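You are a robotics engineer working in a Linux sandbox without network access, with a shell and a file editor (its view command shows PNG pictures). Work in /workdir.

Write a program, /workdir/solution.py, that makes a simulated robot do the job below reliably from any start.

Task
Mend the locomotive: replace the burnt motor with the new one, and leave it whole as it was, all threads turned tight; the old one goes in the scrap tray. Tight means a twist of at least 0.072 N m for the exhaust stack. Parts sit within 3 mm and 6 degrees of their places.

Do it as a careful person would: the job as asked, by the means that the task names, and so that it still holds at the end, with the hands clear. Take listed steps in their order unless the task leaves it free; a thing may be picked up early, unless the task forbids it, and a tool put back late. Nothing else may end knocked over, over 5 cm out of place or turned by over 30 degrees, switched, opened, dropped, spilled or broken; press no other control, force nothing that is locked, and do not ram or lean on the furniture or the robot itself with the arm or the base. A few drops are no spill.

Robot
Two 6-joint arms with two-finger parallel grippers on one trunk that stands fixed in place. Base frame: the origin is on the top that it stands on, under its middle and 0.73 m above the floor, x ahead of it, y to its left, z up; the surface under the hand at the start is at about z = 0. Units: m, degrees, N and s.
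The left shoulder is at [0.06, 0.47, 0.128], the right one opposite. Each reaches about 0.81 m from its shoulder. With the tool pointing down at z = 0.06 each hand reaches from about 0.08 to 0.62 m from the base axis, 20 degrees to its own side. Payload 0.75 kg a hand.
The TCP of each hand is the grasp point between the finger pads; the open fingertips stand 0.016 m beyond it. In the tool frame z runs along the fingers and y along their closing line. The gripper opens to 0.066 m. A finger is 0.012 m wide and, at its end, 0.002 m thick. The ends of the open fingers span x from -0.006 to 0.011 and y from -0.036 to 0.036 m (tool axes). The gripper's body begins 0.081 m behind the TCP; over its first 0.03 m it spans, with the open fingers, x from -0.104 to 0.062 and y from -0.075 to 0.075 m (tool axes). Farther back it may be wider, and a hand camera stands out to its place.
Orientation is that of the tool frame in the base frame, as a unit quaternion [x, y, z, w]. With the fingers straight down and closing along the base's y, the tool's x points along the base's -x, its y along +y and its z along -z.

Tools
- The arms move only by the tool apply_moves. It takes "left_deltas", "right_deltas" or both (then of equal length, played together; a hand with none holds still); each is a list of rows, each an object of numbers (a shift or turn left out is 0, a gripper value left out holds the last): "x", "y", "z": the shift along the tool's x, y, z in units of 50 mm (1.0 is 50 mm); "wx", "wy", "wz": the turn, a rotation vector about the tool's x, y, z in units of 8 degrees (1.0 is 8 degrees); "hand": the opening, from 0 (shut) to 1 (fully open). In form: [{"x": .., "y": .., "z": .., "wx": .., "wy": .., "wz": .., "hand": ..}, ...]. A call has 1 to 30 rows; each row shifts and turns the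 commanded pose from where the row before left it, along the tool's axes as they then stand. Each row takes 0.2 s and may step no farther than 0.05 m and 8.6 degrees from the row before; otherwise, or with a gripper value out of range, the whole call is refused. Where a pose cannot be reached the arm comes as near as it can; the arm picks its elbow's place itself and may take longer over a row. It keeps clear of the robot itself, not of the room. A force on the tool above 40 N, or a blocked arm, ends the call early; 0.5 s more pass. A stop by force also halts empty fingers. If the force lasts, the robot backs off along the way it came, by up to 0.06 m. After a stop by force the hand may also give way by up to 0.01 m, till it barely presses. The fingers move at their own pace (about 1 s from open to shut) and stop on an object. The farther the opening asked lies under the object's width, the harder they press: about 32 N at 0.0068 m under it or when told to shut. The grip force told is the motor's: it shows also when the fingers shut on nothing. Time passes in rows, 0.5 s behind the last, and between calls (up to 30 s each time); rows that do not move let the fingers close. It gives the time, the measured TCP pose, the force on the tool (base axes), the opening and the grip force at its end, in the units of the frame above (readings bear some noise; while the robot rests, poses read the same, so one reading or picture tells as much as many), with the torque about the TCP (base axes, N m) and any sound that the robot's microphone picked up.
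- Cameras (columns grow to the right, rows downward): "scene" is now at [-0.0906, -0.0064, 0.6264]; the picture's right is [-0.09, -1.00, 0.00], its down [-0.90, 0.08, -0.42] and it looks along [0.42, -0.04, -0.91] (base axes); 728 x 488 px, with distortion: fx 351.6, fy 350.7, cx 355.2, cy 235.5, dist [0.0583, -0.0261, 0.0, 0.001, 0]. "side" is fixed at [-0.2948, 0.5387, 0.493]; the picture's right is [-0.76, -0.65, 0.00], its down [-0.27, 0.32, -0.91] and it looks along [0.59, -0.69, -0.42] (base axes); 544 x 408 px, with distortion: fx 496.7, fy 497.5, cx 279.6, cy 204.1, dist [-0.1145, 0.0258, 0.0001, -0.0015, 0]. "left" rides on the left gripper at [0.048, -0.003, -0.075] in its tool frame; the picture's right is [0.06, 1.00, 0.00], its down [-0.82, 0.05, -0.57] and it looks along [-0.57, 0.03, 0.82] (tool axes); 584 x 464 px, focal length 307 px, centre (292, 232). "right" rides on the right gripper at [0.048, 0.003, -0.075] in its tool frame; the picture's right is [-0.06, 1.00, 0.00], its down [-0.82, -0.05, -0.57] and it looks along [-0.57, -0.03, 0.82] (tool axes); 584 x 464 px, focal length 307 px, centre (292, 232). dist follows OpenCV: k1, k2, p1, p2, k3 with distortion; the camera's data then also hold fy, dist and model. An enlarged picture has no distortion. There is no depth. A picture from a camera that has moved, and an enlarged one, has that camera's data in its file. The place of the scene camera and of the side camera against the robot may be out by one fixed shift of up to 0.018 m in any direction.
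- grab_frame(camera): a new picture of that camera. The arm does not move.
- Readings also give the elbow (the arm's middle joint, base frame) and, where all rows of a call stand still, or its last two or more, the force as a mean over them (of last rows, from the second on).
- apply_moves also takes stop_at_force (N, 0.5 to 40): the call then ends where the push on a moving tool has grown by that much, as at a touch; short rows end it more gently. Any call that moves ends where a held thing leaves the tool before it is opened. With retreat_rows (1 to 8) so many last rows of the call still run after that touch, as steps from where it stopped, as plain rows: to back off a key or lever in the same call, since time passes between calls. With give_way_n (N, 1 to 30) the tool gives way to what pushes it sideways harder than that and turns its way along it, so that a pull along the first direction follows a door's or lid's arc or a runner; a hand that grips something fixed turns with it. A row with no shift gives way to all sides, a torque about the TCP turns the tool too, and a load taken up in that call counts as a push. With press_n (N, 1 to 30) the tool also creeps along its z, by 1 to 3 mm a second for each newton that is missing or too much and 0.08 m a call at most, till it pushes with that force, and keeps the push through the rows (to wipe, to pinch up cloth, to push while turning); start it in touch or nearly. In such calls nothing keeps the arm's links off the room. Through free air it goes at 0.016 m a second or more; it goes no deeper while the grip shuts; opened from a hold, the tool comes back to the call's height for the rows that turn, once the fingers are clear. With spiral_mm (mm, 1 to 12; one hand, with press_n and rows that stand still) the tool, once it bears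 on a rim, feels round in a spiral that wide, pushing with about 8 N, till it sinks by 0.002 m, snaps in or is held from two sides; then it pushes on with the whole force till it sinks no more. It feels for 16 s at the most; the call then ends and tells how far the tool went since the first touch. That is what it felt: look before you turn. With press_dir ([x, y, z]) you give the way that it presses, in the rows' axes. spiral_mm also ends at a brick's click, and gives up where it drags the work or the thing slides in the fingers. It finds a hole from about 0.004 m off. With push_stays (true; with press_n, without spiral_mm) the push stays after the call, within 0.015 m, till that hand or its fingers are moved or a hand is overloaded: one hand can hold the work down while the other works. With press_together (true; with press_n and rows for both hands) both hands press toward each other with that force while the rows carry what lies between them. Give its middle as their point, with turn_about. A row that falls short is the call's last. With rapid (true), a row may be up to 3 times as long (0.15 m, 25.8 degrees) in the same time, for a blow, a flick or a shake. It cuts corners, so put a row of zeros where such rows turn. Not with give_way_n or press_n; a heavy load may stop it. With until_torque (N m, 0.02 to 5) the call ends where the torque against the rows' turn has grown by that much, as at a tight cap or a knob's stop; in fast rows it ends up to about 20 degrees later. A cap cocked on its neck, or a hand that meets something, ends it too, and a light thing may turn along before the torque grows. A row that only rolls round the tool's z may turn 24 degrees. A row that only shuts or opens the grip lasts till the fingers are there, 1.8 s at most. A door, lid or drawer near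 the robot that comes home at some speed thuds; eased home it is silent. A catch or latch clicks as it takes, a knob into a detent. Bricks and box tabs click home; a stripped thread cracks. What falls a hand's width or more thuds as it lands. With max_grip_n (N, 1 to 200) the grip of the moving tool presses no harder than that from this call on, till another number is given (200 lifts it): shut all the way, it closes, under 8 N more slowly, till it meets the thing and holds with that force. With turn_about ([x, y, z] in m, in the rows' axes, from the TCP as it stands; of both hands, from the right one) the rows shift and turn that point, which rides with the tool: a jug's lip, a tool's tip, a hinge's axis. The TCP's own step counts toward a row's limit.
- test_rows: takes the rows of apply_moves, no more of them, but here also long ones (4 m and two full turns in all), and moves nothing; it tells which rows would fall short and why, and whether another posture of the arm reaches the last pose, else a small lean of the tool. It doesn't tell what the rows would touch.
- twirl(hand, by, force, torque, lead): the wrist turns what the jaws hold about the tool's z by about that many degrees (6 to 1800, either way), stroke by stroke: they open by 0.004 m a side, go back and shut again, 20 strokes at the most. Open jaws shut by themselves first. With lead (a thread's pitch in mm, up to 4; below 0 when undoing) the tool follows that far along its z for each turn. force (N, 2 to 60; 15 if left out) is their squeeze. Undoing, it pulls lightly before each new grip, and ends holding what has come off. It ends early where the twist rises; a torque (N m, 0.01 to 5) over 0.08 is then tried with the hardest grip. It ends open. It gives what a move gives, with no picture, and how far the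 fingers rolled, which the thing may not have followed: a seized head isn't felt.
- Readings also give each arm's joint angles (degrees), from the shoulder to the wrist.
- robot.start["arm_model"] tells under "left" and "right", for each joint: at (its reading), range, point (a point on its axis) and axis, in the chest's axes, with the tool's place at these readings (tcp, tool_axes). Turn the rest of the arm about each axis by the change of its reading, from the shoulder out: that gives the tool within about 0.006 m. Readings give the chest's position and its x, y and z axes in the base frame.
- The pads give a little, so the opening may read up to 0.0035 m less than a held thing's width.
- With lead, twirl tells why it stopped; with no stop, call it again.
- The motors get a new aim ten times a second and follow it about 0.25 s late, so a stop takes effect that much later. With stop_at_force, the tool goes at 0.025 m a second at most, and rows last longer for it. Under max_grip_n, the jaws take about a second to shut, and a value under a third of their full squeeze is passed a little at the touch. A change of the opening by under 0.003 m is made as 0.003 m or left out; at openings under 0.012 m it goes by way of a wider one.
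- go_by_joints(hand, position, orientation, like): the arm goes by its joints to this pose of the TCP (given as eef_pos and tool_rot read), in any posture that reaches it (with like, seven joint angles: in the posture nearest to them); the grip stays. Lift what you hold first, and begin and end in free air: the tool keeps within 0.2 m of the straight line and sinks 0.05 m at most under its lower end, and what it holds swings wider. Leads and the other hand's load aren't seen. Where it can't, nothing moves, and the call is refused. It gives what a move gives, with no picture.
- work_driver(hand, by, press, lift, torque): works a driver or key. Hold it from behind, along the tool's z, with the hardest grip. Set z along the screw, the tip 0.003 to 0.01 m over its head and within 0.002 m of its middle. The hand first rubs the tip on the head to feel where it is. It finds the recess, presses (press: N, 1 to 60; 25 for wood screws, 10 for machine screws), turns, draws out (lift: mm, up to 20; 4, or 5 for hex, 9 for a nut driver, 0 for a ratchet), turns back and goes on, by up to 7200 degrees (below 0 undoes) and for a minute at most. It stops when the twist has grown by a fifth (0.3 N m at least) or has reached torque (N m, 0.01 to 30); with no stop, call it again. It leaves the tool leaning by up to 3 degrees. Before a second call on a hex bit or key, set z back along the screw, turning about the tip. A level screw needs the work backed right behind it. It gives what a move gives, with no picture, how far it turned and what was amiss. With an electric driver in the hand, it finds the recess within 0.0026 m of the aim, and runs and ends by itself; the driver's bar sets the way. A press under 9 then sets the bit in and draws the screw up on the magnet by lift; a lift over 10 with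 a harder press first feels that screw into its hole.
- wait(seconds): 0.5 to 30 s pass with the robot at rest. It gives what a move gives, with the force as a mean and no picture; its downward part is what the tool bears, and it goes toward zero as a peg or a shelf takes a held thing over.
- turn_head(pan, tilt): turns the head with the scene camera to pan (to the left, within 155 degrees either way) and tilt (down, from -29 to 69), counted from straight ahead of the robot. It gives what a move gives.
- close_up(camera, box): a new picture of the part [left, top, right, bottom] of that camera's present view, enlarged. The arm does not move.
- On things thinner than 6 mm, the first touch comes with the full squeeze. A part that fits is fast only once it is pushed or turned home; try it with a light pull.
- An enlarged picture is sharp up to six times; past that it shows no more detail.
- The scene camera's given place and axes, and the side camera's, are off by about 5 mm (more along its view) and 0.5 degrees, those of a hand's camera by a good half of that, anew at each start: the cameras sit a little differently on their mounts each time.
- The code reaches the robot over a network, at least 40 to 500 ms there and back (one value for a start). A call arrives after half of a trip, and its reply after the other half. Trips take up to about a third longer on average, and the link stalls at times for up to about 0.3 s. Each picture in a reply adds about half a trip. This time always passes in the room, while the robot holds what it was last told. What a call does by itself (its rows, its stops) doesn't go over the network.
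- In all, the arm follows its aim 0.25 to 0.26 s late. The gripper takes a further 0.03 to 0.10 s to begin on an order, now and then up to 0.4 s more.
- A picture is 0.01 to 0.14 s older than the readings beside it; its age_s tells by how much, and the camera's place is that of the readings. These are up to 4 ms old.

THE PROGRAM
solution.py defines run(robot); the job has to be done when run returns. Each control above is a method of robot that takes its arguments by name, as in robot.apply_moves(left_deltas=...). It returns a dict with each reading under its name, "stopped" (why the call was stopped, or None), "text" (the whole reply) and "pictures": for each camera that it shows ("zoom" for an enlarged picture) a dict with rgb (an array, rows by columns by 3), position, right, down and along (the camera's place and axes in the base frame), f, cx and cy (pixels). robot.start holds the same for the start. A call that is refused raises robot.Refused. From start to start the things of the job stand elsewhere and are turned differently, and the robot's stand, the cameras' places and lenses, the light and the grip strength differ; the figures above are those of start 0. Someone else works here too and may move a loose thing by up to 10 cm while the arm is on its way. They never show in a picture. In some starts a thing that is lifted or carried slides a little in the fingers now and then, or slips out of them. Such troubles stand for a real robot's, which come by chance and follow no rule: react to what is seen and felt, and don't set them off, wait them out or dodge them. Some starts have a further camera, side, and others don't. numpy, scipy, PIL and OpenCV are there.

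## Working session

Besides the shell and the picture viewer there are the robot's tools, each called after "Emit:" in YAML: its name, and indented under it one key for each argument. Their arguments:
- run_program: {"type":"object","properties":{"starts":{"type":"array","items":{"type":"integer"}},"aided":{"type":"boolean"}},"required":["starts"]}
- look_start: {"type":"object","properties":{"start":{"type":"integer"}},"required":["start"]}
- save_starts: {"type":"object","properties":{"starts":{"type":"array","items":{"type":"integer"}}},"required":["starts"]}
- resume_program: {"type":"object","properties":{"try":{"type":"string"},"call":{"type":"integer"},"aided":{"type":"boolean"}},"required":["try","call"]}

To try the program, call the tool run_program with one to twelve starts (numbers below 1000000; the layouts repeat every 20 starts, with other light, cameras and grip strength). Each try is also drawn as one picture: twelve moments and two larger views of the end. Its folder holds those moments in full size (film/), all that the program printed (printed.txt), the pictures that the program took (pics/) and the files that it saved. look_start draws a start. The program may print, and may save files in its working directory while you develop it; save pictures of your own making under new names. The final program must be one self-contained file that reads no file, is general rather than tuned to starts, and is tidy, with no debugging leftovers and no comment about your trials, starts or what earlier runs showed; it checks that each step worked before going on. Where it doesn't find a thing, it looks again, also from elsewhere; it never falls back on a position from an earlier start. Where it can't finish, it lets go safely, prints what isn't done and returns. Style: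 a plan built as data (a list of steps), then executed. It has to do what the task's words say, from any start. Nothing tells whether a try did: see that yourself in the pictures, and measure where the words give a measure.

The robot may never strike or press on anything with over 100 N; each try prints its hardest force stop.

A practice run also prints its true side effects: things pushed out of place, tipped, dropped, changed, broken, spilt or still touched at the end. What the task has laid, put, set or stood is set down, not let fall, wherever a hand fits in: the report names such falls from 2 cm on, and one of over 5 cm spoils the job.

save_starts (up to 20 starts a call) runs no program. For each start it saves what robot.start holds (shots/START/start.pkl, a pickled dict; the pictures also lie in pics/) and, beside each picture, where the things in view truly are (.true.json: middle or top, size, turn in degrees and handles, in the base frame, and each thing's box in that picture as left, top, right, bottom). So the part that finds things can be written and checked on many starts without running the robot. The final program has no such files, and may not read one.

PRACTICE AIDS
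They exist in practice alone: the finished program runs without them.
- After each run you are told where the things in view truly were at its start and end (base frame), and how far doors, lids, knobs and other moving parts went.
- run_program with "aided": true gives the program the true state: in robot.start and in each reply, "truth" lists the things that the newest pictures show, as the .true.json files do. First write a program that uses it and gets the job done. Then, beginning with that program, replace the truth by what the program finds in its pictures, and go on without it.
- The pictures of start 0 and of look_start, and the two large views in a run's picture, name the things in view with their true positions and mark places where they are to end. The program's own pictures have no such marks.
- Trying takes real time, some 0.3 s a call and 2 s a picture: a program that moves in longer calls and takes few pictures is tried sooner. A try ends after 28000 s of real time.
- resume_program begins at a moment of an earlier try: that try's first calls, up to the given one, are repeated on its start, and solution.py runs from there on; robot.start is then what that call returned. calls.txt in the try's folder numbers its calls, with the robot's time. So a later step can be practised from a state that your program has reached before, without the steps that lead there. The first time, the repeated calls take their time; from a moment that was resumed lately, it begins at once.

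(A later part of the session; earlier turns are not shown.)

```bash
cd /workdir; cat src/e_arm.py; cat dev/hooks.py
```

```text
# ----------------------------------------------------------------------------------- arms

JOINTS = [0, 1, 3, 4, 5, 6]
FRICTION_PLAY = np.radians([0.2, 1.1, 0.35, 0.22, 0.3, 0.22])
BIAS_SPREAD = np.radians([1.0, 1.0, 1.2, 2.0, 2.0, 3.0, 1.5, 2.0, 4.0, 4.0])
MOUNT_SPREAD = np.r_[np.array([0.6, 0.15, 0.3]) * MM, np.radians([0.4, 0.4, 0.4])]
UPPER_ARM = 0.3
STILL = {"x": 0.0}


class Link:
    """The robot, its newest readings, and whether a catch has been heard."""

    def __init__(self, robot):
        self.robot, self.reading, self.snapped = robot, robot.start, False

    def call(self, name, **arguments):
        try:
            reply = getattr(self.robot, name)(**arguments)
        except self.robot.Refused as refusal:
            raise Trouble(f"{name} was refused: {refusal}") from refusal
        if "left_eef_pos" in reply:
            self.reading = reply
        heard = reply["text"].partition("heard:")[2].partition("\n")[0]
        self.snapped |= "snap" in heard or "click" in heard
        return reply

    def picture(self, camera, window=None):
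        if window is None:
            return self.call("grab_frame", camera=camera)["pictures"][camera]
        return self.call("close_up", camera=camera, box=[float(side) for side in window])["pictures"]["zoom"]

    def framed(self, camera, points, margin):
        """A picture of just the part of the view that holds these points, given in the camera's frame."""
        whole = self.robot.start["pictures"][camera]
        size = np.array(whole["rgb"].shape[1::-1])
        depth = np.maximum(points[:, 2:], 0.02)
        pixel = points[:, :2] / depth * whole["f"] + [whole["cx"], whole["cy"]]
        pad = margin / depth * whole["f"]
        low, high = np.clip((pixel - pad).min(0), 0, size), np.clip((pixel + pad).max(0), 0, size)
        half = size / 2 * max(((high - low) / size).max(), 0.25)
        if half[0] > 0.45 * size[0]:
            return self.picture(camera)
        middle = np.clip((low + high) / 2, half, size - half)
        return self.picture(camera, np.r_[middle - half, middle + half])


class Arm:
    """One arm: where its tool truly is, and moves that allow for the friction in its joints."""

    def __init__(self, link, side):
        self.link, self.side = link, side
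        start = link.robot.start
        model, chest = start["arm_model"][side], np.array(start["chest position"]).round(3)
        self.home = np.radians(model["at"])[JOINTS]
        self.limits = np.radians(model["range"])[JOINTS]
        self.pivots, self.axes = np.array(model["point"])[JOINTS] + chest, unit(np.array(model["axis"])[JOINTS])
        self.sense = np.sign(self.axes[0, 2])
        self.home_tool = pose(model["tcp"] + chest, Rotation.from_matrix(np.transpose(model["tool_axes"])).as_matrix())
        self.mount = inv(self.home_tool) @ told_camera(start["pictures"][side])
        self.bias, self.calibrated = np.zeros(len(BIAS_SPREAD)), False
        self.lag = np.array([-FRICTION_PLAY, FRICTION_PLAY])
        self.q = self.home
        self.read()
        self.aim = self.q

    def __getitem__(self, name):
        return self.link.reading[f"{self.side}_{name}"]

    @property
    def width(self):
        return self["gripper_width"]

    @property
    def tool(self):
        return self.true_tool(self.q)

    def bearing(self, T):
        """The heading from the shoulder to a pose."""
        away = T[:2, 3] - self.pivots[0, :2]
        return np.degrees(np.arctan2(away[1], away[0]))

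    def span(self, T):
        return norm(T[:2, 3] - self.pivots[0, :2])

    def chain(self, q):
        """The tool's pose at these joint angles, with each joint's axis and pivot."""
        T, axes, pivots = np.eye(4), [], []
        turns = Rotation.from_rotvec(self.axes * (q - self.home)[:, None]).as_matrix()
        for turn, axis, pivot in zip(turns, self.axes, self.pivots):
            axes.append(T[:3, :3] @ axis)
            pivots.append(T[:3, :3] @ pivot + T[:3, 3])
            T = T @ pose(pivot - turn @ pivot, turn)
        return T @ self.home_tool, np.array(axes), np.array(pivots)

    def bend(self, q, bias):
        """How far the joints truly stand from their readings: fixed offsets and sag under the hand's weight."""
        _, axes, pivots = self.chain(q)
        lever = np.cross(pivots[5] - pivots, axes)[:, 2]
        return bias[:6] + np.r_[0, bias[6:], 0] * lever

    def true_tool(self, q, bias=None):
        return self.chain(q + self.bend(q, self.bias if bias is None else bias))[0]

    def solve(self, target, q):
        """Joint angles near q that put the tool's reading at the target, and how far they miss it."""
        for _ in range(40):
            T, axes, pivots = self.chain(q)
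            miss = np.r_[target[:3, 3] - T[:3, 3], Rotation.from_matrix(target[:3, :3] @ T[:3, :3].T).as_rotvec()]
            if abs(miss).max() < 1e-5:
                break
            J = np.c_[np.cross(axes, T[:3, 3] - pivots), axes].T
            step = np.linalg.solve(J.T @ J + 1e-5 * np.eye(6), J.T @ miss)
            q = q + step * min(1, 0.4 / abs(step).max())
        return q, abs(miss).max()

    def joints_for(self, target, near=None):
        """The readings at which the tool truly is at the target, or None if it is out of reach."""
        bearing = self.bearing(target)
        usual = np.radians([self.sense * bearing, 10, 70, 0, 100, self.sense * wrap(bearing - heading(target) - 180)])
        q, miss = self.solve(target, usual if near is None else near)
        if near is None:
            q[5] = np.radians(wrap(np.degrees(q[5])))
        q = q - self.bend(q - self.bend(q, self.bias), self.bias)
        inside = (q > self.limits[:, 0] + 0.03).all() and (q < self.limits[:, 1] - 0.03).all()
        return q if miss < 1e-3 and inside and q[2] > 0.2 and q[4] > 0.3 and self.elbow_out(q) < 0.108 else None

    def elbow_out(self, q):
        """How far the elbow stands out toward the wall on the robot's right."""
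        return -UPPER_ARM * np.sin(q[1]) * np.sin(q[0]) * (self.side == "right")

    def reaches(self, T):
        """Whether the tool can be at this pose with room to spare in the joints."""
        q = self.joints_for(T)
        return q is not None and abs(q[5]) < 2.9 and q[2] > 0.33 and 0.45 < q[4] < 2.1 and self.elbow_out(q) < 0.098

    def gets_to(self, T):
        """Whether the tool can come down to this pose from above."""
        return self.reaches(T) and self.reaches(shifted(T, z=0.035)) and self.reaches(self.stretched(shifted(T, z=0.14)))

    def elbow_room(self, obstacles, T):
        """How near the obstacles come to the arm's links when the hand is over T."""
        shoulder = pose(self.pivots[0] * [1, 1, 0], spin("z", self.bearing(T)))
        return clearance(obstacles, shoulder, [box(0, self.span(T), -0.03, 0.03, 0.16, 0.5)])

    def stretched(self, T):
        """The pose itself if it is in reach, else with the fingers leaning as far outward or inward as it takes."""
        across = spin("z", self.bearing(T))[:, 1]
        leaning = (pose(T[:3, 3], Rotation.from_rotvec(across * angle).as_matrix() @ T[:3, :3])
                   for angle in sorted(np.arange(-15, 16) * 0.04, key=abs))
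        return next((A for A in leaning if self.reaches(A)), T)

    def read(self):
        told = pose(self["eef_pos"], Rotation.from_quat(self["tool_rot"]).as_matrix())
        self.q = self.solve(told, np.radians(self["joint angles"])[JOINTS])[0]

    def call(self, name, **arguments):
        reply = self.link.call(name, **arguments)
        self.read()
        return reply

    def send(self, rows, **options):
        stopped = self.call("apply_moves", **{f"{self.side}_deltas": rows}, **options)["stopped"]
        if stopped:
            self.aim = self.q
        return stopped

    def line(self, q, target, pace):
        """Poses a row apart from these joint angles to the target: round the shoulder, the wrist turning as it can."""
        here, end = self.true_tool(q), self.joints_for(target)
        if end is None:
            raise Trouble(f"the {self.side} hand cannot reach that far")
        distance, angle = gap(here, target)
        angle = max(angle, np.degrees(abs(end - q)[[0, 3, 5]].sum()))
        count = int(np.ceil(max(distance / pace, angle / min(7.0, 600 * pace), 1e-3)))
        shoulder, sweep = self.pivots[0], wrap(self.bearing(target) - self.bearing(here))
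        start, stop = here[:3, 3] - shoulder, spin("z", -sweep) @ (target[:3, 3] - shoulder)
        return [pose(shoulder + spin("z", sweep * t) @ (start + t * (stop - start)), self.true_tool(q + t * (end - q))[:3, :3])
                for t in np.arange(1, count + 1) / count]

    def path(self, targets, pace):
        """Joint angles through the targets, with a pause at each corner."""
        path = [self.q]
        for target in targets:
            path += path[1:][-1:]
            for T in self.line(path[-1], target, pace):
                q = self.joints_for(T, path[-1])
                path.append(self.joints_for(self.stretched(T), path[-1]) if q is None else q)
                if path[-1] is None:
                    raise Trouble(f"the {self.side} hand cannot get there directly")
        return path

    def aim_at(self, aims, rest=0, opening=None, **options):
        """Sends the motors' aim through these joint angles. Tells why the call was stopped, if it was."""
        poses = [self.chain(q)[0] for q in [self.aim, *aims]]
        rows = [row for A, B in zip(poses, poses[1:]) for row in rows_between(A, B)] + [STILL] * rest
        if opening is not None:
            rows[0] = dict(rows[0], hand=float(opening / FULL_OPENING))
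        self.aim = aims[-1]
        for k in range(0, len(rows), 30):
            stopped = self.send(rows[k:k + 30], **options)
            if stopped:
                return stopped
        return None

    def follow(self, path, opening=None, learn=True):
        """Leads each joint along the path by what its friction takes, and learns that from where it ends."""
        mark, way, aims = path[0].copy(), np.zeros(6), []
        for q, ahead in zip(path, path[1:] + path[-1:]):
            moving = abs(ahead - mark) > np.radians(0.02)
            turned = moving & (np.sign(ahead - mark) != way)
            way[moving], mark[moving] = np.sign(ahead - mark)[moving], ahead[moving]
            if q is not path[0] or turned.any():
                aims.append(q + np.select([way < 0, way > 0], self.lag, self.lag.mean(0)))
        stopped = self.aim_at(aims + aims[-1:] * 2 + [path[-1] + self.lag.mean(0)], opening=opening)
        if stopped:
            raise Trouble(f"the {self.side} hand was stopped: {stopped}")
        if learn:
            short = np.clip(path[-1] - self.q, -FRICTION_PLAY, FRICTION_PLAY) * (way != 0)
            self.lag += short * np.where([way < 0, way > 0], 0.7, 0.35)
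            play = np.clip((self.lag[1] - self.lag[0]) / 2, 0.4 * FRICTION_PLAY, 2 * FRICTION_PLAY)
            self.lag = self.lag.mean(0) + [-play, play]

    def relax(self):
        """Puts each joint's aim midway in its play, where it neither pushes nor creeps."""
        self.aim_at([self.q + self.lag.mean(0)])

    def go(self, *targets, pace=0.03, opening=None, learn=True):
        self.follow(self.path(targets, pace), opening, learn)

    def settle(self, target, within, depth=0.0):
        """Creeps till the point at that depth along the fingers is about within that distance of its place."""
        point = np.array([0, 0, depth])
        for slack in within + np.arange(20) * 0.08 * MM:
            miss, angle = carry(target, point) - carry(self.tool, point), gap(self.tool, target)[1]
            if angle > 1.0 + slack / MM / 3 or norm(miss) > 5 * MM:
                self.go(target, pace=0.003)
            elif norm(miss[:2]) > slack or abs(miss[2]) > slack + 1 * MM:
                T, axes, pivots = self.chain(self.q)
                turns = np.linalg.solve(np.cross(axes, carry(T, point) - pivots)[:3].T, miss)
                self.aim_at([self.aim + np.r_[0.7 * turns, 0, 0, 0]])
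            else:
                return
        raise Trouble(f"the {self.side} hand does not get to its place")

    def nodded(self, q, drop):
        """The joint angles at which the shoulder alone has lowered the tool by about so much."""
        return q + np.eye(6)[1] * drop / norm(self.chain(q)[0][:2, 3] - self.pivots[1, :2])

    def bear_down(self, step):
        """Nods the shoulder's aim down by a step. Tells how far the tool sank and what it then bears."""
        height = self.tool[2, 3]
        if self.aim_at([self.nodded(self.aim, step)], rest=3):
            raise Trouble(f"the {self.side} hand met something hard")
        return height - self.tool[2, 3], self["mean force"][2]

    def lower(self, most):
        """Lowers the tool by the shoulder alone till it is held up."""
        floor = self.tool[2, 3] - most
        self.aim_at([np.where(np.arange(6) == 1, self.q + self.lag[1], self.aim)], rest=3)
        free, stalled = self["mean force"][2], 0
        while self.tool[2, 3] > floor:
            sank, load = self.bear_down(2 * MM)
            free, stalled = (min(free + 0.5, load), 0) if sank > 1 * MM else (free, stalled + 1)
            if stalled >= 5 or load > free + (7 if stalled >= 2 else 13):
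                return
        raise Trouble(f"the {self.side} hand met nothing to set its load on")

    def press(self, most):
        """Bears down harder and harder till a catch snaps in, or the fingers slide; tells whether one did."""
        floor = self.tool[2, 3] - 4 * MM
        for _ in range(16):
            if self.link.snapped or self.bear_down(2 * MM)[1] > most or self.tool[2, 3] < floor:
                break
        return self.link.snapped

    def roll(self, to, step=20.0, **options):
        """Rolls the wrist to that many degrees, counted clockwise from above. Tells whether a twist ended it."""
        end = np.r_[self.aim[:5], np.radians(to) * self.sense]
        count = int(np.ceil(np.degrees(abs(end[5] - self.aim[5])) / step + 1e-6))
        rows = [{"wz": float(np.degrees(end[5] - self.aim[5]) * self.sense / count / 8)}] * count
        self.aim = end
        stopped = self.send(rows, **options)
        if stopped and "torque" not in stopped:
            raise Trouble(f"the {self.side} hand was stopped: {stopped}")
        return bool(stopped)

    def wring(self, enough):
        """Rolls on by small steps till the twist is enough; tells whether it has come to that."""
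        twists = [0.0] * 3
        for to in np.arange(np.degrees(self.aim[5]) * self.sense + 3, 170, 2)[:16]:
            self.roll(to)
            twists.append(self["torque"][2])
            if np.mean(twists[-3:]) > enough:
                return True
        return False

    def open(self, opening):
        self.send([{"hand": float(opening / FULL_OPENING)}])

    def shut(self, force):
        if self.send([{"hand": 0.0}, STILL], max_grip_n=force):
            self.send([{"hand": 0.0}, STILL], max_grip_n=force)

    def view(self, points=None, margin=0.012):
        """A picture from the hand's camera, enlarged round these points of the base frame."""
        if points is None:
            picture = self.link.picture(self.side)
        else:
            picture = self.link.framed(self.side, carry(inv(self.tool @ self.mount), points), margin)
        return View(picture, self.tool @ self.mount)

    def screen(self):
        return fingers(self.width), self.tool, 0.7 * MM

    def find_camera(self):
        """Finds how the camera sits on its mount from where the open fingers show."""
        view = View(self.link.picture(self.side), self.mount)
        fit = view.locate(finger_edges(self.width), np.eye(4), spread(3, 3, 0.3, 0.3))
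        if fit.score > 0.85:
            self.mount = inv(fit.pose) @ self.mount
        return fit.score > 0.85

    def calibrate(self, sightings, mount, unsure):
        """Learns the joints' offsets and the camera's seat from (joints, pose seen) of one thing on the table."""
        seen = self.true_tool(sightings[-1][0]) @ self.mount @ sightings[-1][1]

        def parts(x):
            stand = pose(np.r_[seen[:2, 3] + x[16:18], 0], spin("z", heading(seen) + np.degrees(x[18])))
            return x[:10], FINGERTIPS @ twist(x[10:16]) @ inv(FINGERTIPS) @ mount, stand

        def misfit(x):
            bias, camera, stand = parts(x)
            misses = [untwist(inv(stand) @ self.true_tool(q, bias) @ camera @ T) / unsure for q, T in sightings]
            return np.concatenate(misses + [x[:10] / BIAS_SPREAD, x[10:16] / MOUNT_SPREAD])

        found = least_squares(misfit, np.r_[self.bias, np.zeros(9)], loss="soft_l1", f_scale=2.0, x_scale=0.01)
        self.bias, self.mount, stand = parts(found.x)
        return stand, np.sqrt(np.mean(found.fun ** 2))


def rows_between(A, B):
    distance, angle = gap(A, B)
    count = int(np.ceil(max(distance / 0.048, angle / 8.3, 1e-3)))
    steps = [untwist(inv(blend(A, B, k / count)) @ blend(A, B, (k + 1) / count)) for k in range(count)]
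    return [dict(zip(("x", "y", "z", "wx", "wy", "wz"), np.r_[v[:3] / 0.05, np.degrees(v[3:]) / 8].tolist()))
            for v in steps]




# ---- development hooks
import pickle, os, time, traceback, copy
np.set_printoptions(precision=2, suppress=True, linewidth=170)
DEV = dict(calls=0, n=0, pics=0, t0=time.time())
def pr(T): return np.round(np.r_[T[:3,3]*1000,Rotation.from_matrix(T[:3,:3]).as_euler('xyz',degrees=True)],1)
_print=print
def log(*a):
    if DEV.get('stdout'): _print(*a)
    else:
        with open('log.txt','a') as f: _print(f"[{DEV['calls']}]",*a,file=f)
_call=Link.call
def watch(things):
    for t in things:
        if 'centre' in t:
            was=DEV.setdefault('seen',{}).get(t['name']); DEV['seen'][t['name']]=t
            if was and t['name'] in('diesel locomotive','scrap tray','motor rest','locomotive leaflet') and (norm(np.subtract(was['centre'],t['centre']))>0.003 or abs(wrap(was['yaw']-t['yaw']))>2): log('MOVED',t['name'],was['centre'],was['yaw'],'->',t['centre'],t['yaw'],t['tilt'])
def _call2(self,name,**k):
    DEV['calls']+=1
    r=_call(self,name,**k)
    if name in('grab_frame','close_up'): DEV['pics']+=1
    if r.get('truth'): DEV['truth']=r['truth']; watch(r['truth'])
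    if r.get('stopped'): log('STOPPED',name,r['stopped'])
    job=DEV.get('job')
    if job and 'left_eef_pos' in r:
        a=job.arm; sd=a.side; rows=k.get(sd+'_deltas',[])
        with open('trace.txt','a') as f: _print(DEV['calls'],name[:5],len(rows),sd[0],r['time_s'],(np.array(r[sd+'_eef_pos'])*1000).round(1),'F',r[sd+'_ft_force'],'T',r[sd+'_torque'],'w',r[sd+'_gripper_width'],r[sd+'_grip_force'],'q',np.array(r[sd+'_joint angles'])[JOINTS],'aim',np.degrees(a.aim).round(1),job.held or '',tstr(job.held) if job.held else '',file=f)
    extra=[l for l in r['text'].split('\n') if not l.startswith(('left_','right_','time_s','chest','head pan','left joints','right joints','taken','mean force')) and 'times; it has' not in l and l.strip()]
    if extra: log('TEXT',name,extra)
    return r
Link.call=_call2
def truth(name):
    for t in DEV.get('truth',[]):
        if t['name'].endswith(name) and 'centre' in t: return t
def tstr(name):
    t=truth(name)
    return '' if t is None else f"T{np.round(np.array(t['centre'])*1000).astype(int)}y{t['yaw']:.0f}t{t['tilt']}"
def overlay(v,items,z=1.5):
    im=cv2.resize(v.rgb[:,:,::-1],None,fx=z,fy=z,interpolation=cv2.INTER_CUBIC)
    for k,(m,T) in enumerate(items):
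        P,_=v.outline(m,T,2.0); uv=(v.project(carry(T,P))+0.5)*z-0.5
        col=[(255,0,255),(255,255,0),(0,255,0),(0,0,255)][k%4]
        for a in np.round(uv).astype(int): im[a[1],a[0]]=col
    return im
def dump(v,name,**k):
    pickle.dump(dict(jpg=cv2.imencode('.jpg',v.rgb,[1,98,cv2.IMWRITE_JPEG_SAMPLING_FACTOR,cv2.IMWRITE_JPEG_SAMPLING_FACTOR_444])[1],f=v.f,centre=v.centre,camera=v.camera,screens2=[((s.solids,s.lines),T,m) for s,T,m in v.screens],**k),open(name+'.pkl','wb'))
def mkshape(d):
    s=Shape.__new__(Shape); s.__dict__.update(d); return s
def undump(f):
    d=pickle.load(open(f,'rb')); rgb=d['rgb'] if 'rgb' in d else cv2.imdecode(d['jpg'],1)
    v=View(dict(rgb=rgb,f=d['f'],cx=d['centre'][0]+0.5,cy=d['centre'][1]+0.5),d['camera'])
    v.screens=[(mkshape(s),T,m) for s,T,m in d['screens']] if 'screens' in d else [(Shape(*s),T,m) for s,T,m in d['screens2']]; v.d=d
    return v
def sname(shape):
    return next((k for k,s in SHAPES.items() if s is shape),LOCO if shape.solids else 'fingers')
def logged(kind):
    f0=getattr(View,kind)
    def f(self,shape,guess,unsure,*a,**k):
        q=DEV.get('quiet'); DEV['quiet']=True; t=time.process_time()
        try: r=f0(self,shape,guess,unsure,*a,**k)
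        finally: DEV['quiet']=q
        if not q:
            DEV['n']+=1; name=f"L{DEV['n']:03d}"; d=pr(inv(guess)@r.pose) if kind=='locate' else pr(r.pose); nm=sname(shape)
            log(f"   {name} {kind[0]} {nm.split()[-1][:7]} s={r.score:.2f} c={r.colour:.2f} v={r.length:.1f} {'' if convincing(r) else 'BAD '}d={d} {tstr(nm)}")
            dump(self,name,shape=(shape.solids,shape.lines),guess=guess,unsure=unsure,fit=tuple(r),name_=nm,truth=DEV.get('truth'))
        return r
    setattr(View,kind,f)
logged('locate'); logged('sweep')
def show(a,tag=''):
    log(tag,'t',a.link.reading['time_s'],pr(a.tool@pose(turn=np.diag([-1.,1,-1]))),'F',a['ft_force'],'Tq',a['torque'],'w',a.width,a['grip_force'],'q6',a['joint angles'][6])
def around(cls,name,after=None,before=None):
    f0=getattr(cls,name)
    def f(self,*a,**k):
        n=DEV['calls']
        if before: before(self,*a,**k)
        r=f0(self,*a,**k)
        if after: after(self,r,DEV['calls']-n,*a,**k)
        return r
    setattr(cls,name,f)
around(Arm,'settle',lambda s,r,n,T,*a:log('   settle',n,pr(inv(T)@s.tool)))
around(Arm,'shut',lambda s,r,n,*a:log('   shut',s.width,s['grip_force']))
around(Arm,'calibrate',lambda s,r,n,*a:log('   calib',round(r[1],2),pr(r[0]),np.degrees(s.bias).round(1),pr(s.mount)))
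_bear=Arm.bear_down
def _bear2(self,*a,**k):
    r=_bear(self,*a,**k)
    DEV.setdefault('trace',[]).append(f"{self.tool[2,3]*1000:.1f}/{r[1]:.0f}")
    return r
Arm.bear_down=_bear2
for _n in ('lower','press'):
    around(Arm,_n,lambda s,r,n,*a,_n=_n:log('   '+_n,r,' '.join(DEV.pop('trace',[]))))
_follow=Arm.follow
def _follow2(self,path,*a,**k):
    r=_follow(self,path,*a,**k)
    if DEV.get('fol'): log('      follow want',np.degrees(path[-1]-path[0]),'short',np.degrees(path[-1]-self.q),'lag',np.degrees(self.lag[:,:3]).ravel())
    return r
Arm.follow=_follow2
for _n in ('find','search','hunt','reach_for','lift','offer','confirm','release','recover','park'):
    around(Job,_n,None,lambda s,*a,_n=_n,**k:log(' ',_n,s.arm.side,*[x for x in a if isinstance(x,str)]))
def dn(T): return (-T[2,:3]).round(2)
def after_choose(s,r,n,name,rather):
    arm,lie,grip=r; log('  choose',name,arm.side,'w',round(grip.width*1000),'pt',(carry(grip.pose,PADS[:3,3])*1000).round(),'tool down',dn(lie@grip.pose),'part down',dn(lie),'rest',dn(best_rest(name,grip)[2]),'usual' if grip is PARTS[name].grip else '')
around(Job,'choose',after_choose)
_study=Job.study
def _study2(self,name,lead):
    DEV['quiet']=True; DEV['views']=[]; t=time.process_time()
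    try: r=_study(self,name,lead)
    finally: DEV['quiet']=False
    DEV['st']=DEV.get('st',0)+1
    log(f"  H{DEV['st']:02d} study {name} lead",pr(lead)[:3],f'score {r[0]:.2f} mid',(carry(r[1],SHAPES[name].middle)*1000).round(),'down',dn(r[1]),tstr(name),f'{time.process_time()-t:.0f}s')
    for k,v in enumerate(DEV['views']): dump(v,f"H{DEV['st']:02d}_{k}",shape=(SHAPES[name].solids,SHAPES[name].lines),guess=lead,unsure=FAIR,fit=(r[1],r[0],0,0),name_=name,truth=DEV.get('truth'),bench=copy.deepcopy(vars(self.bench)))
    return r
Job.study=_study2
_views=Job.views_of
def _views2(self,name,T,height,radius):
    for v in _views(self,name,T,height,radius):
        DEV.setdefault('views',[]).append(v)
        if radius>0.3:
            DEV['ov']=DEV.get('ov',0)+1; dump(v,f"O{DEV['ov']:02d}",shape=(SHAPES[name].solids,SHAPES[name].lines),guess=T,unsure=FAIR,fit=(T,0,0,0),name_=name,truth=DEV.get('truth'),bench=copy.deepcopy(vars(self.bench))); log(f"  O{DEV['ov']:02d}",tstr(name))
        yield v
Job.views_of=_views2
around(Job,'spots',lambda s,r,n,*a:log('  spots',*[pr(T)[:3].round() for T in r]))
around(Job,'free_spot',lambda s,r,n,*a:log('  spot',pr(r)))
def after_recover(s,r,n):
    if DEV.get('truth') is not None and not s.held and 0:
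        s.link.picture('scene'); log('   TRUTH',*[f"{k.split()[-1]}{tstr(k)}" for k in list(PARTS)+[LOCO]])
around(Job,'recover',after_recover)
def save_state(job,k):
    arms=[{n:v for n,v in vars(a).items() if n!='link'} for a in job.arms]
    rest={n:v for n,v in vars(job).items() if n not in('link','arms','arm','bench')}
    pickle.dump(dict(calls=DEV['calls'],arms=arms,arm=job.arms.index(job.arm),bench=vars(job.bench),rest=rest,start={k:v for k,v in job.link.robot.start.items()} if k==0 else None),open(f'S{k}.pkl','wb'))
def load_state(robot,folder,k,origin=None):
    st=pickle.load(open(f'/workdir/runs/{origin or folder}/S0.pkl','rb'))['start']; d=pickle.load(open(f'/workdir/runs/{folder}/S{k}.pkl','rb'))
    class R:
        start=st; Refused=robot.Refused
        def __getattr__(s,n): return getattr(robot,n)
    job=Job(R()); job.link.reading=robot.start; save_state(job,0)
    for a,v in zip(job.arms,d['arms']): vars(a).update(v)
    job.arm=job.arms[d['arm']]; vars(job.bench).update(d['bench']); vars(job).update(d['rest']); DEV['calls']=d['calls']
    job.arm.call('wait',seconds=0.5)
    return job
def print(*a,**k):
    if DEV.get('inrun'): log('PRINT',*a)
    _print(*a,**k)
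around(Arm,'roll',lambda s,r,n,to,**k:log('   roll',round(to),r,'q6',s['joint angles'][6],'Tq',s['torque'][2],'Fz',s['ft_force'][2],(s.tool[:3,3]*1000).round(1),tstr(STACK)))
around(Job,'over_seat',lambda s,r,n:log('   over_seat',round(r*1000,1),pr(inv(s.bench.seat(s.held))@s.arm.tool@s.in_hand)))
around(Job,'well_held',lambda s,r,n:r or log('   NOT well held',pr(s.in_hand@PARTS[s.held].grip.pose)))
def run(robot):
    DEV['inrun']=True
    first=DEV.get('resume',(0,0))[1]
    job=load_state(robot,*DEV['resume']) if first else Job(robot)
    DEV['job']=job
    try:
        for k,entry in enumerate(PLAN):
            if k<first: continue
            save_state(job,k); log('=== STEP',k,entry[0],'sim',job.link.reading['time_s'],'real',round(time.time()-DEV['t0']),'pics',DEV['pics'])
            if not attempt(job,*entry):
                print('GAVE UP at',entry[0]); break
            if k==DEV.get('last'): save_state(job,k+1); break
        else: print('DONE')
    except Exception:
        log(traceback.format_exc()); print(traceback.format_exc()[-200:])
    log('END sim',job.link.reading['time_s'],'real',round(time.time()-DEV['t0']),'pics',DEV['pics'])
```

```bash
cd /workdir; cat src/c_vision.py; cat src/b_shape.py
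```

```text
# --------------------------------------------------------------------------------- vision

Fit = namedtuple("Fit", "pose score colour length")
WAYS = 12


def ramp(x, low, high):
    return np.clip((x - low) / (high - low), 0, 1)


class View:
    """One picture. camera is its pose in the base frame; screens are (shape, pose, margin) in the way."""

    def __init__(self, picture, camera=None):
        rgb, self.f = picture["rgb"], picture["f"]
        self.centre = np.array([picture["cx"], picture["cy"]]) - 0.5
        if picture.get("dist") is not None:
            K = np.array([[self.f, 0, self.centre[0]], [0, self.f, self.centre[1]], [0, 0, 1]])
            lens = K.copy()
            lens[1, 1] = picture["fy"]
            rgb = cv2.undistort(rgb, lens, np.array(picture["dist"]), None, K)
        self.camera = told_camera(picture) if camera is None else camera
        self.rgb, self.size = rgb, np.array(rgb.shape[1::-1])
        self.image = cv2.GaussianBlur(rgb.astype(np.float32), (0, 0), 0.7)
        self.screens, self.maps = [], {}

    def project(self, points):
        return self.pixels(carry(inv(self.camera), points))

    def pixels(self, local):
        return local[..., :2] / np.maximum(local[..., 2:], MM) * self.f + self.centre

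    def on_level(self, pixel, z):
        """Where the ray through a pixel meets the level z."""
        ray = self.camera[:3, :3] @ np.r_[(np.asarray(pixel) - self.centre) / self.f, 1]
        return self.camera[:3, 3] + ray * (z - self.camera[2, 3]) / ray[2]

    def in_sight(self, points, screens):
        pixel = self.project(points)
        ok = ((pixel > 3) & (pixel < self.size - 4)).all(1)
        for shape, T, margin in screens:
            back = inv(T)
            ok[ok] = ~shape.hides(carry(back, self.camera[:3, 3]), carry(back, points[ok]), margin)
        return ok

    def shows(self, shape, T, points):
        """Which points of the shape at T are in the picture and in plain sight."""
        return self.in_sight(carry(T, points), [(shape, T, -0.15 * MM)] + self.screens)

    def outline(self, shape, T, step=4.0):
        points, ways = shape.edge_points(carry(inv(T), self.camera[:3, 3]), step / self.f)
        ok = self.shows(shape, T, points)
        return points[ok], ways[ok]

    def colour(self, name):
        """How much each pixel looks like a named colour, 0 to 1."""
        if name not in self.maps:
            r, g, b = cv2.split(cv2.GaussianBlur(self.image, (0, 0), 1.0) + 6)
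            self.maps[name] = COLOURS[name](r, g, b).astype(np.float32)
        return self.maps[name]

    def edge_distance(self):
        """For each of a dozen directions, how far each pixel is from an edge that runs that way."""
        if "edges" not in self.maps:
            image = cv2.GaussianBlur(self.image, (0, 0), 0.7)
            level = cv2.GaussianBlur(norm(image, axis=2), (0, 0), 1.5) + 60
            dx, dy = (cv2.Sobel(image, cv2.CV_32F, *d) / 8 / level[..., None] for d in ((1, 0), (0, 1)))
            xx, yy, xy = (dx * dx).sum(2), (dy * dy).sum(2), (dx * dy).sum(2)
            angle, strength = 0.5 * np.arctan2(2 * xy, xx - yy), np.sqrt(xx + yy) * 10000
            found = cv2.Canny((strength * np.cos(angle)).astype(np.int16), (strength * np.sin(angle)).astype(np.int16),
                              200, 380, L2gradient=True) > 0
            turn = angle / np.pi * WAYS
            self.maps["edges"] = np.stack([cv2.distanceTransform(
                (~(found & (abs((turn - k + WAYS / 2) % WAYS - WAYS / 2) < 1.1))).astype(np.uint8), cv2.DIST_L2, 3)
                for k in range(WAYS)]).clip(0, 99)
        return self.maps["edges"]

    def nearest_edges(self, pixel, normal, reach):
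        """How far along each normal the likeliest edge lies, and how clear it is."""
        offset = np.arange(-reach - 1, reach + 1.01, 0.5)
        along = normal[:, ::-1] * [1, -1]
        profile = 0
        for k in range(-2, 3):
            at = ((pixel + k * along)[:, None] + offset[:, None] * normal[:, None]).astype(np.float32)
            profile = profile + cv2.remap(self.image, at, None, cv2.INTER_LINEAR, borderMode=cv2.BORDER_REPLICATE) / 5
        slope, offset = norm(profile[:, 2:] - profile[:, :-2], axis=2), offset[1:-1]
        contrast = slope / (norm(profile[:, 1:-1], axis=2) + 60)
        peak = (slope[:, 1:-1] >= slope[:, :-2]) & (slope[:, 1:-1] > slope[:, 2:])
        merit = peak * np.minimum(contrast[:, 1:-1], 0.08) * np.exp(-0.5 * (offset[1:-1] / (0.6 * reach)) ** 2)
        row, i = np.arange(len(pixel)), merit.argmax(1) + 1
        a, b, c = slope[row, i - 1], slope[row, i], slope[row, i + 1]
        fine = 0.5 * np.clip(0.5 * (a - c) / np.minimum(a - 2 * b + c, -1e-6), -1, 1)
        return offset[i] + fine, ramp(contrast[row, i], 0.015, 0.055) * peak.any(1)

    def painted(self, shape, T, count=900):
        """Points on the faces in sight, by colour."""
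        if not len(shape.paint):
            return {}
        points, paint = shape.face_points(count)
        ok = self.shows(shape, T, points)
        return {name: points[ok & (paint == name)] for name in COLOURS if (ok & (paint == name)).any()}

    def colour_match(self, painted, local):
        """The share of the painted points that show their colour, for each pose in the camera's frame."""
        total, count = np.zeros(len(local)), 0
        for name, points in painted.items():
            pixel = self.pixels(points @ local[:, :3, :3].transpose(0, 2, 1) + local[:, None, :3, 3])
            u, v = np.clip(pixel.round().astype(int), 0, self.size - 1).transpose(2, 0, 1)
            total += self.colour(name)[v, u].sum(1)
            count += len(points)
        return total / count if count else total + 1

    def refine(self, shape, T, guess, unsure, reaches=(6, 4, 3, 2, 2)):
        """Pulls the shape's edges onto those of the picture, from T on and not far from the guess."""
        pivot = guess @ pose(shape.middle)
        to_camera, firm = inv(self.camera), 1 / unsure ** 2
        for reach in reaches:
            points, ways = self.outline(shape, T)
            if len(points) < 12:
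                return Fit(T, 0.0, 0.0, 0.0)
            pixel = self.project(carry(T, points))
            normal = unit(self.project(carry(T, points + 0.1 * MM * ways)) - pixel)[:, ::-1] * [-1, 1]
            offset, clear = self.nearest_edges(pixel, normal, reach)
            target = pixel + offset[:, None] * normal
            for k in range(5):
                world = carry(T, points)
                local = carry(to_camera, world)
                miss = ((self.pixels(local) - target) * normal).sum(1)
                pull = np.c_[normal, -(normal * local[:, :2]).sum(1) / local[:, 2]] * self.f / local[:, 2:]
                pull = pull @ to_camera[:3, :3] @ pivot[:3, :3]
                J = np.c_[pull, np.cross(carry(inv(pivot), world), pull)]
                scale = max(0.6, 0.35 * reach * 0.8 ** k)
                weight = clear / (1 + (miss / scale) ** 2) ** 2 / (8 * scale ** 2)
                strayed = untwist(inv(pivot) @ T @ inv(guess) @ pivot)
                step = np.linalg.solve(J.T @ (J * weight[:, None]) + np.diag(firm), J.T @ (weight * miss) + firm * strayed)
                T = pivot @ twist(-step) @ inv(pivot) @ T
        colour = self.colour_match(self.painted(shape, T), (to_camera @ T)[None])[0]
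        return Fit(T, np.mean((clear > 0.3) & (abs(miss) < 1)), colour, 4 * local[:, 2].sum() / self.f / shape.size)

    def likeness(self, points, ways, painted, local, blur):
        """How well an outline and its colours match the picture, to within blur pixels, at each pose in the camera's frame."""
        turn = local[:, :3, :3].transpose(0, 2, 1).astype(np.float32)
        at = points.astype(np.float32) @ turn + local[:, None, :3, 3].astype(np.float32)
        along = ways.astype(np.float32) @ turn
        run = along[..., :2] * at[..., 2:] - at[..., :2] * along[..., 2:]
        way = np.round(np.arctan2(run[..., 0], -run[..., 1]) / np.pi * WAYS).astype(int) % WAYS
        u, v = np.clip(self.pixels(at).round().astype(int), 0, self.size - 1).transpose(2, 0, 1)
        return (1 / (1 + (self.edge_distance()[way, v, u] / blur) ** 2)).mean(1) + 0.6 * self.colour_match(painted, local)

    def rough_places(self, shape, guess, unsure, keep):
        """A few likely poses round the guess, by a search that narrows from coarse to fine."""
        points, ways = self.outline(shape, guess, 3.0)
        if len(points) < 12:
            return []
        thin = np.linspace(0, len(points) - 1, min(len(points), 180)).astype(int)
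        points, ways = points[thin], ways[thin]
        painted = self.painted(shape, guess, 250)
        pivot, rng = guess @ pose(shape.middle), np.random.default_rng(0)
        before, after = inv(self.camera) @ pivot, inv(pivot) @ guess
        depth, radius = norm(before[:3, 3]), norm(points - shape.middle, axis=1).mean()
        per_pixel = depth / self.f * np.r_[1, 1, 1, np.full(3, 1 / radius)]
        per_pixel[2] *= min(3, depth / radius)
        trials = np.vstack([np.zeros(6), rng.normal(size=(3000, 6)) * unsure])
        blur = np.clip(np.sort(unsure / per_pixel)[-2] * 0.4, 3, 16)
        while True:
            moves = np.tile(np.eye(4), (len(trials), 1, 1))
            moves[:, :3, :3], moves[:, :3, 3] = Rotation.from_rotvec(trials[:, 3:]).as_matrix(), trials[:, :3]
            merit = self.likeness(points, ways, painted, before @ moves @ after, blur) - 0.002 * ((trials / unsure) ** 2).sum(1)
            order, best = np.argsort(-merit), []
            while len(order) and len(best) < (keep if blur <= 2 else 20):
                best.append(trials[order[0]])
                order = order[norm((trials[order] - best[-1]) / per_pixel, axis=1) > 1.5 * blur]
            if blur <= 2:
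                return [pivot @ twist(v) @ after for v in best]
            jitter = np.minimum(per_pixel * blur * 0.6, unsure * 0.5)
            trials = np.vstack([best, np.repeat(best, 60, 0) + rng.normal(size=(60 * len(best), 6)) * jitter])
            blur = max(2, blur * 0.7)

    def locate(self, shape, guess, unsure, keep=4, shakes=12):
        """The best fit of the shape near the guess; unsure is along and about the shape's axes."""
        middle, rng = pose(shape.middle), np.random.default_rng(0)

        def worth(fit):
            return merit_of(fit) - 0.004 * np.sum((untwist(inv(guess @ middle) @ fit.pose @ middle) / unsure) ** 2)

        starts = [guess] + self.rough_places(shape, guess, unsure, keep)
        best = max((self.refine(shape, T, guess, unsure) for T in starts), key=worth)
        for _ in range(shakes):
            pivot = best.pose @ middle
            nearer = unit(inv(pivot)[:3] @ self.camera[:, 3]) * rng.normal() * unsure[2]
            shake = untwist(inv(pivot) @ guess @ middle) * [0, 0, 0, 1, 1, 0] + np.r_[nearer, 0, 0, 0]
            shake += rng.normal(size=6) * np.minimum(unsure, spread(0.7, 0.7, 1, 0.5))
            best = max(best, self.refine(shape, pivot @ twist(shake) @ inv(middle), guess, unsure), key=worth)
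        return best

    def sweep(self, shape, place, radius, yaws=range(0, 360, 45)):
        """The best fit of the shape standing within about that radius of a place, turned any way."""
        unsure = spread(radius / 2 / MM, 5, 1, 16)
        return max((self.locate(shape, pose(place, spin("z", yaw)), unsure, 2, 0) for yaw in yaws), key=merit_of)

    def tumbled(self, shape, guess, rests):
        """The best fit of the shape lying about where the guess does: on a side that it rests on, or any way up."""
        rng, eye, place = np.random.default_rng(0), self.camera[:3, 3], carry(guess, shape.middle)
        blur, floor = 0.055 * shape.size * self.f / norm(place - eye), carry(guess, shape.corners)[:, 2].min()
        points, paint = shape.face_points(80)
        painted = {name: points[paint == name] for name in COLOURS if (paint == name).any()}
        lies = [(pose(turn=spin("z", yaw)) @ shape.laid(down), 0.0) for down in rests for yaw in range(0, 360, 15)]
        lies += [(shape.laid(-turn[2], turn), rng.uniform(0, 0.012)) for turn in Rotation.random(500, rng).as_matrix()]
        found = []
        for T, rise in lies:
            T = shifted(T, *place[:2], floor + rise)
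            points, ways = shape.edge_points(carry(inv(T), eye), 2 * blur / self.f)
            ok = ~shape.hides(carry(inv(T), eye), points)
            trials = np.tile(T, (200, 1, 1))
            trials[:, :2, 3] += rng.normal(size=(200, 2)) * shape.size / 6
            likeness = self.likeness(points[ok], ways[ok], painted, inv(self.camera) @ trials, blur)
            found.append((likeness.max(), trials[likeness.argmax()]))
        unsure = spread(60 * shape.size, 60 * shape.size, 9, 9)
        fits = sorted((self.locate(shape, T, unsure, 2, 0) for _, T in sorted(found, key=first)[-24:]), key=evidence)
        return max((self.locate(shape, fit.pose, 0.7 * unsure, 3, 6) for fit in fits[-4:]), key=evidence)

    def blobs(self, colour, radius, paper):
        """(strength, place) of the spots of about that radius where the table, short of the paper, has that colour."""
        x, y = np.meshgrid(np.arange(-0.15, 0.75, 3 * MM), np.arange(-0.65, 0.65, 3 * MM))
        table, eye = np.stack([x, y, 0 * x], axis=2), self.camera[:3, 3]
        seen = (x < np.interp(y, paper[:, 1], paper[:, 0])) & (np.hypot(x, y) > 0.055)
        seen &= np.hypot(x - eye[0], y - eye[1]) < 1.5 * eye[2]
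        seen[seen] = self.in_sight(table[seen], self.screens)
        if not seen.any():
            return []
        rgb = cv2.remap(self.image, self.project(table).astype(np.float32), None, cv2.INTER_LINEAR) + 1
        match = COLOURS[colour](*cv2.split(rgb * WOOD / np.median(rgb[seen], axis=0) + 6)) * seen
        near, wide = (gaussian_filter(match, blur) / np.maximum(gaussian_filter(seen * 1.0, blur), least)
                      for blur, least in ((0.23 * radius / MM, 0.6), (0.58 * radius / MM, 0.3)))
        strength = near - 0.9 * wide
        peak = (strength == maximum_filter(strength, int(radius / MM))) & (strength > 0.05)
        return list(zip(strength[peak], table[peak]))

    def patches(self, colour, level):
        """The places on that level of the patches of a colour, the largest first."""
        mask = cv2.morphologyEx((self.colour(colour) > 0.5).astype(np.uint8), cv2.MORPH_CLOSE, np.ones((5, 5)))
        _, _, stats, centres = cv2.connectedComponentsWithStats(mask)
        return [self.on_level(centres[k], level) * [1, 1, 0] for k in 1 + np.argsort(-stats[1:, 4]) if stats[k, 4] > 40]

    def paper_foot(self):
        """Points along the line where, going away from the robot, the wood gives way to paper or wall."""
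        x, y = np.meshgrid(np.arange(0.15, 0.85, 0.005), np.arange(-0.45, 0.45, 0.01))
        table = np.c_[x.ravel(), y.ravel(), np.zeros(x.size)]
        seen = self.in_sight(table, self.screens).reshape(x.shape)
        pixel = self.project(table).astype(np.float32).reshape(*x.shape, 2)
        red, _, blue = cv2.split(cv2.remap(self.image, pixel, None, cv2.INTER_LINEAR) + 1)
        wood = seen & (x < 0.4)
        pale = seen & (blue / red > 1.25 * np.median((blue / red)[wood])) & (red > 0.6 * np.median(red[wood]))
        pale = cv2.morphologyEx(pale.astype(np.uint8), cv2.MORPH_OPEN, np.ones((3, 3)))
        foot = grey_opening(np.where(pale.any(1), x[0, pale.argmax(1)], x.max()), 15)
        return np.c_[foot, y[:, 0], np.zeros(len(y))]


def merit_of(fit):
    return fit.score + 0.5 * fit.colour


def evidence(fit):
    """How much speaks for a fit: the edges found, less those missed, and the colours."""
    return (0.5 * fit.score - 0.2) * fit.length + 0.5 * fit.colour


def agreement(views, shape, T):
    """Fits the shape to one view after the other. Gives all the evidence, the pose, and the second best score."""
    fits = []
    for view in views:
        fits.append(view.locate(shape, T, spread(2.5, 2.5, 3, 3), 1, 2))
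        T = fits[-1].pose if fits[-1].score > 0.5 else T
    return sum(map(evidence, fits)), T, sorted(fit.score * convincing(fit) for fit in fits)[-2:][0]


def convincing(fit):
    return fit.score > 0.4 and fit.colour > 0.2 and merit_of(fit) > 0.75


def told_camera(picture):
    axes = np.c_[picture["right"], picture["down"], picture["along"]]
    return pose(picture["position"], Rotation.from_matrix(axes).as_matrix())


COLOURS = {
    "yellow": lambda r, g, b: ramp(b / r, 0.42, 0.27) * ramp(g / r, 0.35, 0.48) * ramp(r, 40, 70),
    "red": lambda r, g, b: ramp(g / r, 0.55, 0.38) * ramp(b / g, 0.5, 0.7) * ramp(r, 30, 50),
    "green": lambda r, g, b: ramp(g / r, 1.05, 1.3) * ramp(g / b, 1.0, 1.2),
    "blue": lambda r, g, b: ramp(b / r, 1.1, 1.4) * ramp(b / g, 1.0, 1.2),
    "pale": lambda r, g, b: ramp(b / r, 0.55, 0.7) * ramp(r, 70, 110) * ramp(b / r, 1.4, 1.2),
    "black": lambda r, g, b: ramp(r + g + b, 260, 160),
    "sooty": lambda r, g, b: ramp(r + g + b, 300, 60),
    "white": lambda r, g, b: ramp(b / r, 0.6, 0.75) * ramp(r + g + b, 220, 450),
}
WOOD = np.array([190.0, 145.0, 95.0])
MISTAKEN_FOR = {"sooty": ("black", "dark"), "white": ("pale", "grey", "blue")}


# --------------------------------------------------------------------------------- models

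def box(x0, x1, y0, y1, z0, z1):
    return np.array([[x, y, z] for x in (x0, x1) for y in (y0, y1) for z in (z0, z1)], float)


def bevelled(x0, x1, y0, y1, z0, z1, bevel):
    return np.vstack([box(x0, x1, y0, y1, z0, z1 - bevel), box(x0 + bevel, x1 - bevel, y0 + bevel, y1 - bevel, z1, z1)[::2]])


def lathe(x, *rings, sides=24):
    """An upright solid of revolution at x, from (radius, z) rings."""
    a = np.arange(sides) * 2 * np.pi / sides
    return np.vstack([np.c_[x + r * np.cos(a), r * np.sin(a), np.full(sides, z)] for r, z in rings])


def prism(x0, x1, outline):
    return np.array([[x, y, z] for x in (x0, x1) for y, z in outline], float)


def both_sides(*solids):
    return [points * [1, side, 1] for points in solids for side in (1, -1)]


def both_ends(*solids):
    return [points * [end, 1, 1] for points in solids for end in (1, -1)]


def coloured(colour, solids, at=(0, 0, 0)):
    return [(colour, points + at) for points in solids]


class Shape:
    """A rigid thing: (colour, corners) of convex solids, and lines. A solid without a colour only hides."""

    def __init__(self, solids, lines=()):
        self.solids, self.lines = solids, lines
        self.corners = np.vstack([points for _, points in solids] + list(lines)) * MM
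        planes, edges, first, base = [], [], [], 0
        facets, paint = [np.zeros((0, 3, 3))], []
        for colour, points in solids:
            hull = ConvexHull(points * MM)
            _, kept, face = np.unique(np.round(hull.equations * [1, 1, 1, 100], 4) + 0.0, axis=0,
                                      return_index=True, return_inverse=True)
            face = face.ravel() + len(planes)
            first.append(len(planes))
            planes.extend(hull.equations[kept])
            if colour:
                facets.append(hull.points[hull.simplices])
                paint += [colour] * len(face)
                edges += [(*np.delete(hull.simplices[i], j) + base, face[i], face[k])
                          for (i, j), k in np.ndenumerate(hull.neighbors) if k > i and face[k] != face[i]]
            base += len(points)
        for points in lines:
            edges += [(base + i, base + i + 1, -1, -1) for i in range(len(points) - 1)]
            base += len(points)
        self.planes, self.first = np.reshape(planes, (-1, 4)), first
        self.edges = np.array(edges, int).reshape(-1, 4)
        normals = np.vstack([self.planes[:, :3], [0, 0, 0]])
        self.sharp = (normals[self.edges[:, 2]] * normals[self.edges[:, 3]]).sum(1) < np.cos(np.radians(28))
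        self.facets, self.paint = np.vstack(facets), np.array(paint)
        self.middle, self.size = (self.corners.min(0) + self.corners.max(0)) / 2, norm(np.ptp(self.corners, axis=0))

    def laid(self, down, turn=np.eye(3)):
        """The shape's pose on the table, turned on the shortest way till that side of it is down."""
        T = pose(turn=swing(turn @ down, [0, 0, -1]).as_matrix() @ turn) @ pose(-self.middle)
        return shifted(T, z=-carry(T, self.corners)[:, 2].min())

    def turned(self, turn):
        """The move that turns the shape about its middle."""
        return pose(self.middle, turn) @ pose(-self.middle)

    @cache
    def skin(self, grain):
        """Points all over the shape, about that far apart."""
        points = np.vstack([self.corners, self.face_points(30000)[0]])
        return points[np.unique(np.round(points / grain), axis=0, return_index=True)[1]]

    def distance(self, points):
        """About how far the nearest of the points is from the shape; below zero if it is inside."""
        return np.maximum.reduceat(points @ self.planes[:, :3].T + self.planes[:, 3], self.first, axis=1).min(initial=1)

    def hides(self, eye, points, margin=-0.15 * MM):
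        """Which of the points lie behind the shape, seen from the eye."""
        if not self.first:
            return np.zeros(len(points), bool)
        height = self.planes[:, :3] @ eye + self.planes[:, 3] - margin
        rate = (points - eye) @ self.planes[:, :3].T + 1e-12
        t = -height / rate
        enter = np.maximum.reduceat(np.where(rate < 0, t, 0), self.first, axis=1)
        leave = np.minimum.reduceat(np.where(rate > 0, t, 1), self.first, axis=1)
        return (np.maximum(enter, 0) < np.minimum(leave, 1)).any(1)

    def edge_points(self, eye, step):
        """Points and directions on the edges that face the eye, about step radians apart."""
        front = np.r_[self.planes[:, :3] @ eye + self.planes[:, 3] > 0, True]
        a, b = front[self.edges[:, 2]], front[self.edges[:, 3]]
        edges = self.edges[(a != b) | (a & b & self.sharp)]
        A, B = self.corners[edges[:, 0]], self.corners[edges[:, 1]]
        length = norm(unit(A - eye) - unit(B - eye), axis=1) / step + 1e-9
        ends = np.cumsum(length)
        u = np.arange(0.5, length.sum())
        k = np.searchsorted(ends, u)
        return B[k] + (A - B)[k] * ((ends[k] - u) / length[k])[:, None], unit(B - A)[k]

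    @cache
    def face_points(self, count):
        """Points strewn over the faces, with their colours."""
        rng = np.random.default_rng(0)
        area = norm(np.cross(self.facets[:, 1] - self.facets[:, 0], self.facets[:, 2] - self.facets[:, 0]), axis=1)
        k = rng.choice(len(area), count, p=area / area.sum())
        return np.einsum("ij,ijk->ik", rng.dirichlet([1, 1, 1], count), self.facets[k]), self.paint[k]


def joined(placed):
    """One shape from (shape, pose) pairs."""
    return Shape([(colour, carry(T, points * MM) / MM) for shape, T in placed for colour, points in shape.solids],
                 [carry(T, points * MM) / MM for shape, T in placed for points in shape.lines])


def unit(v):
    return v / (norm(v, axis=-1, keepdims=True) + 1e-12)
```

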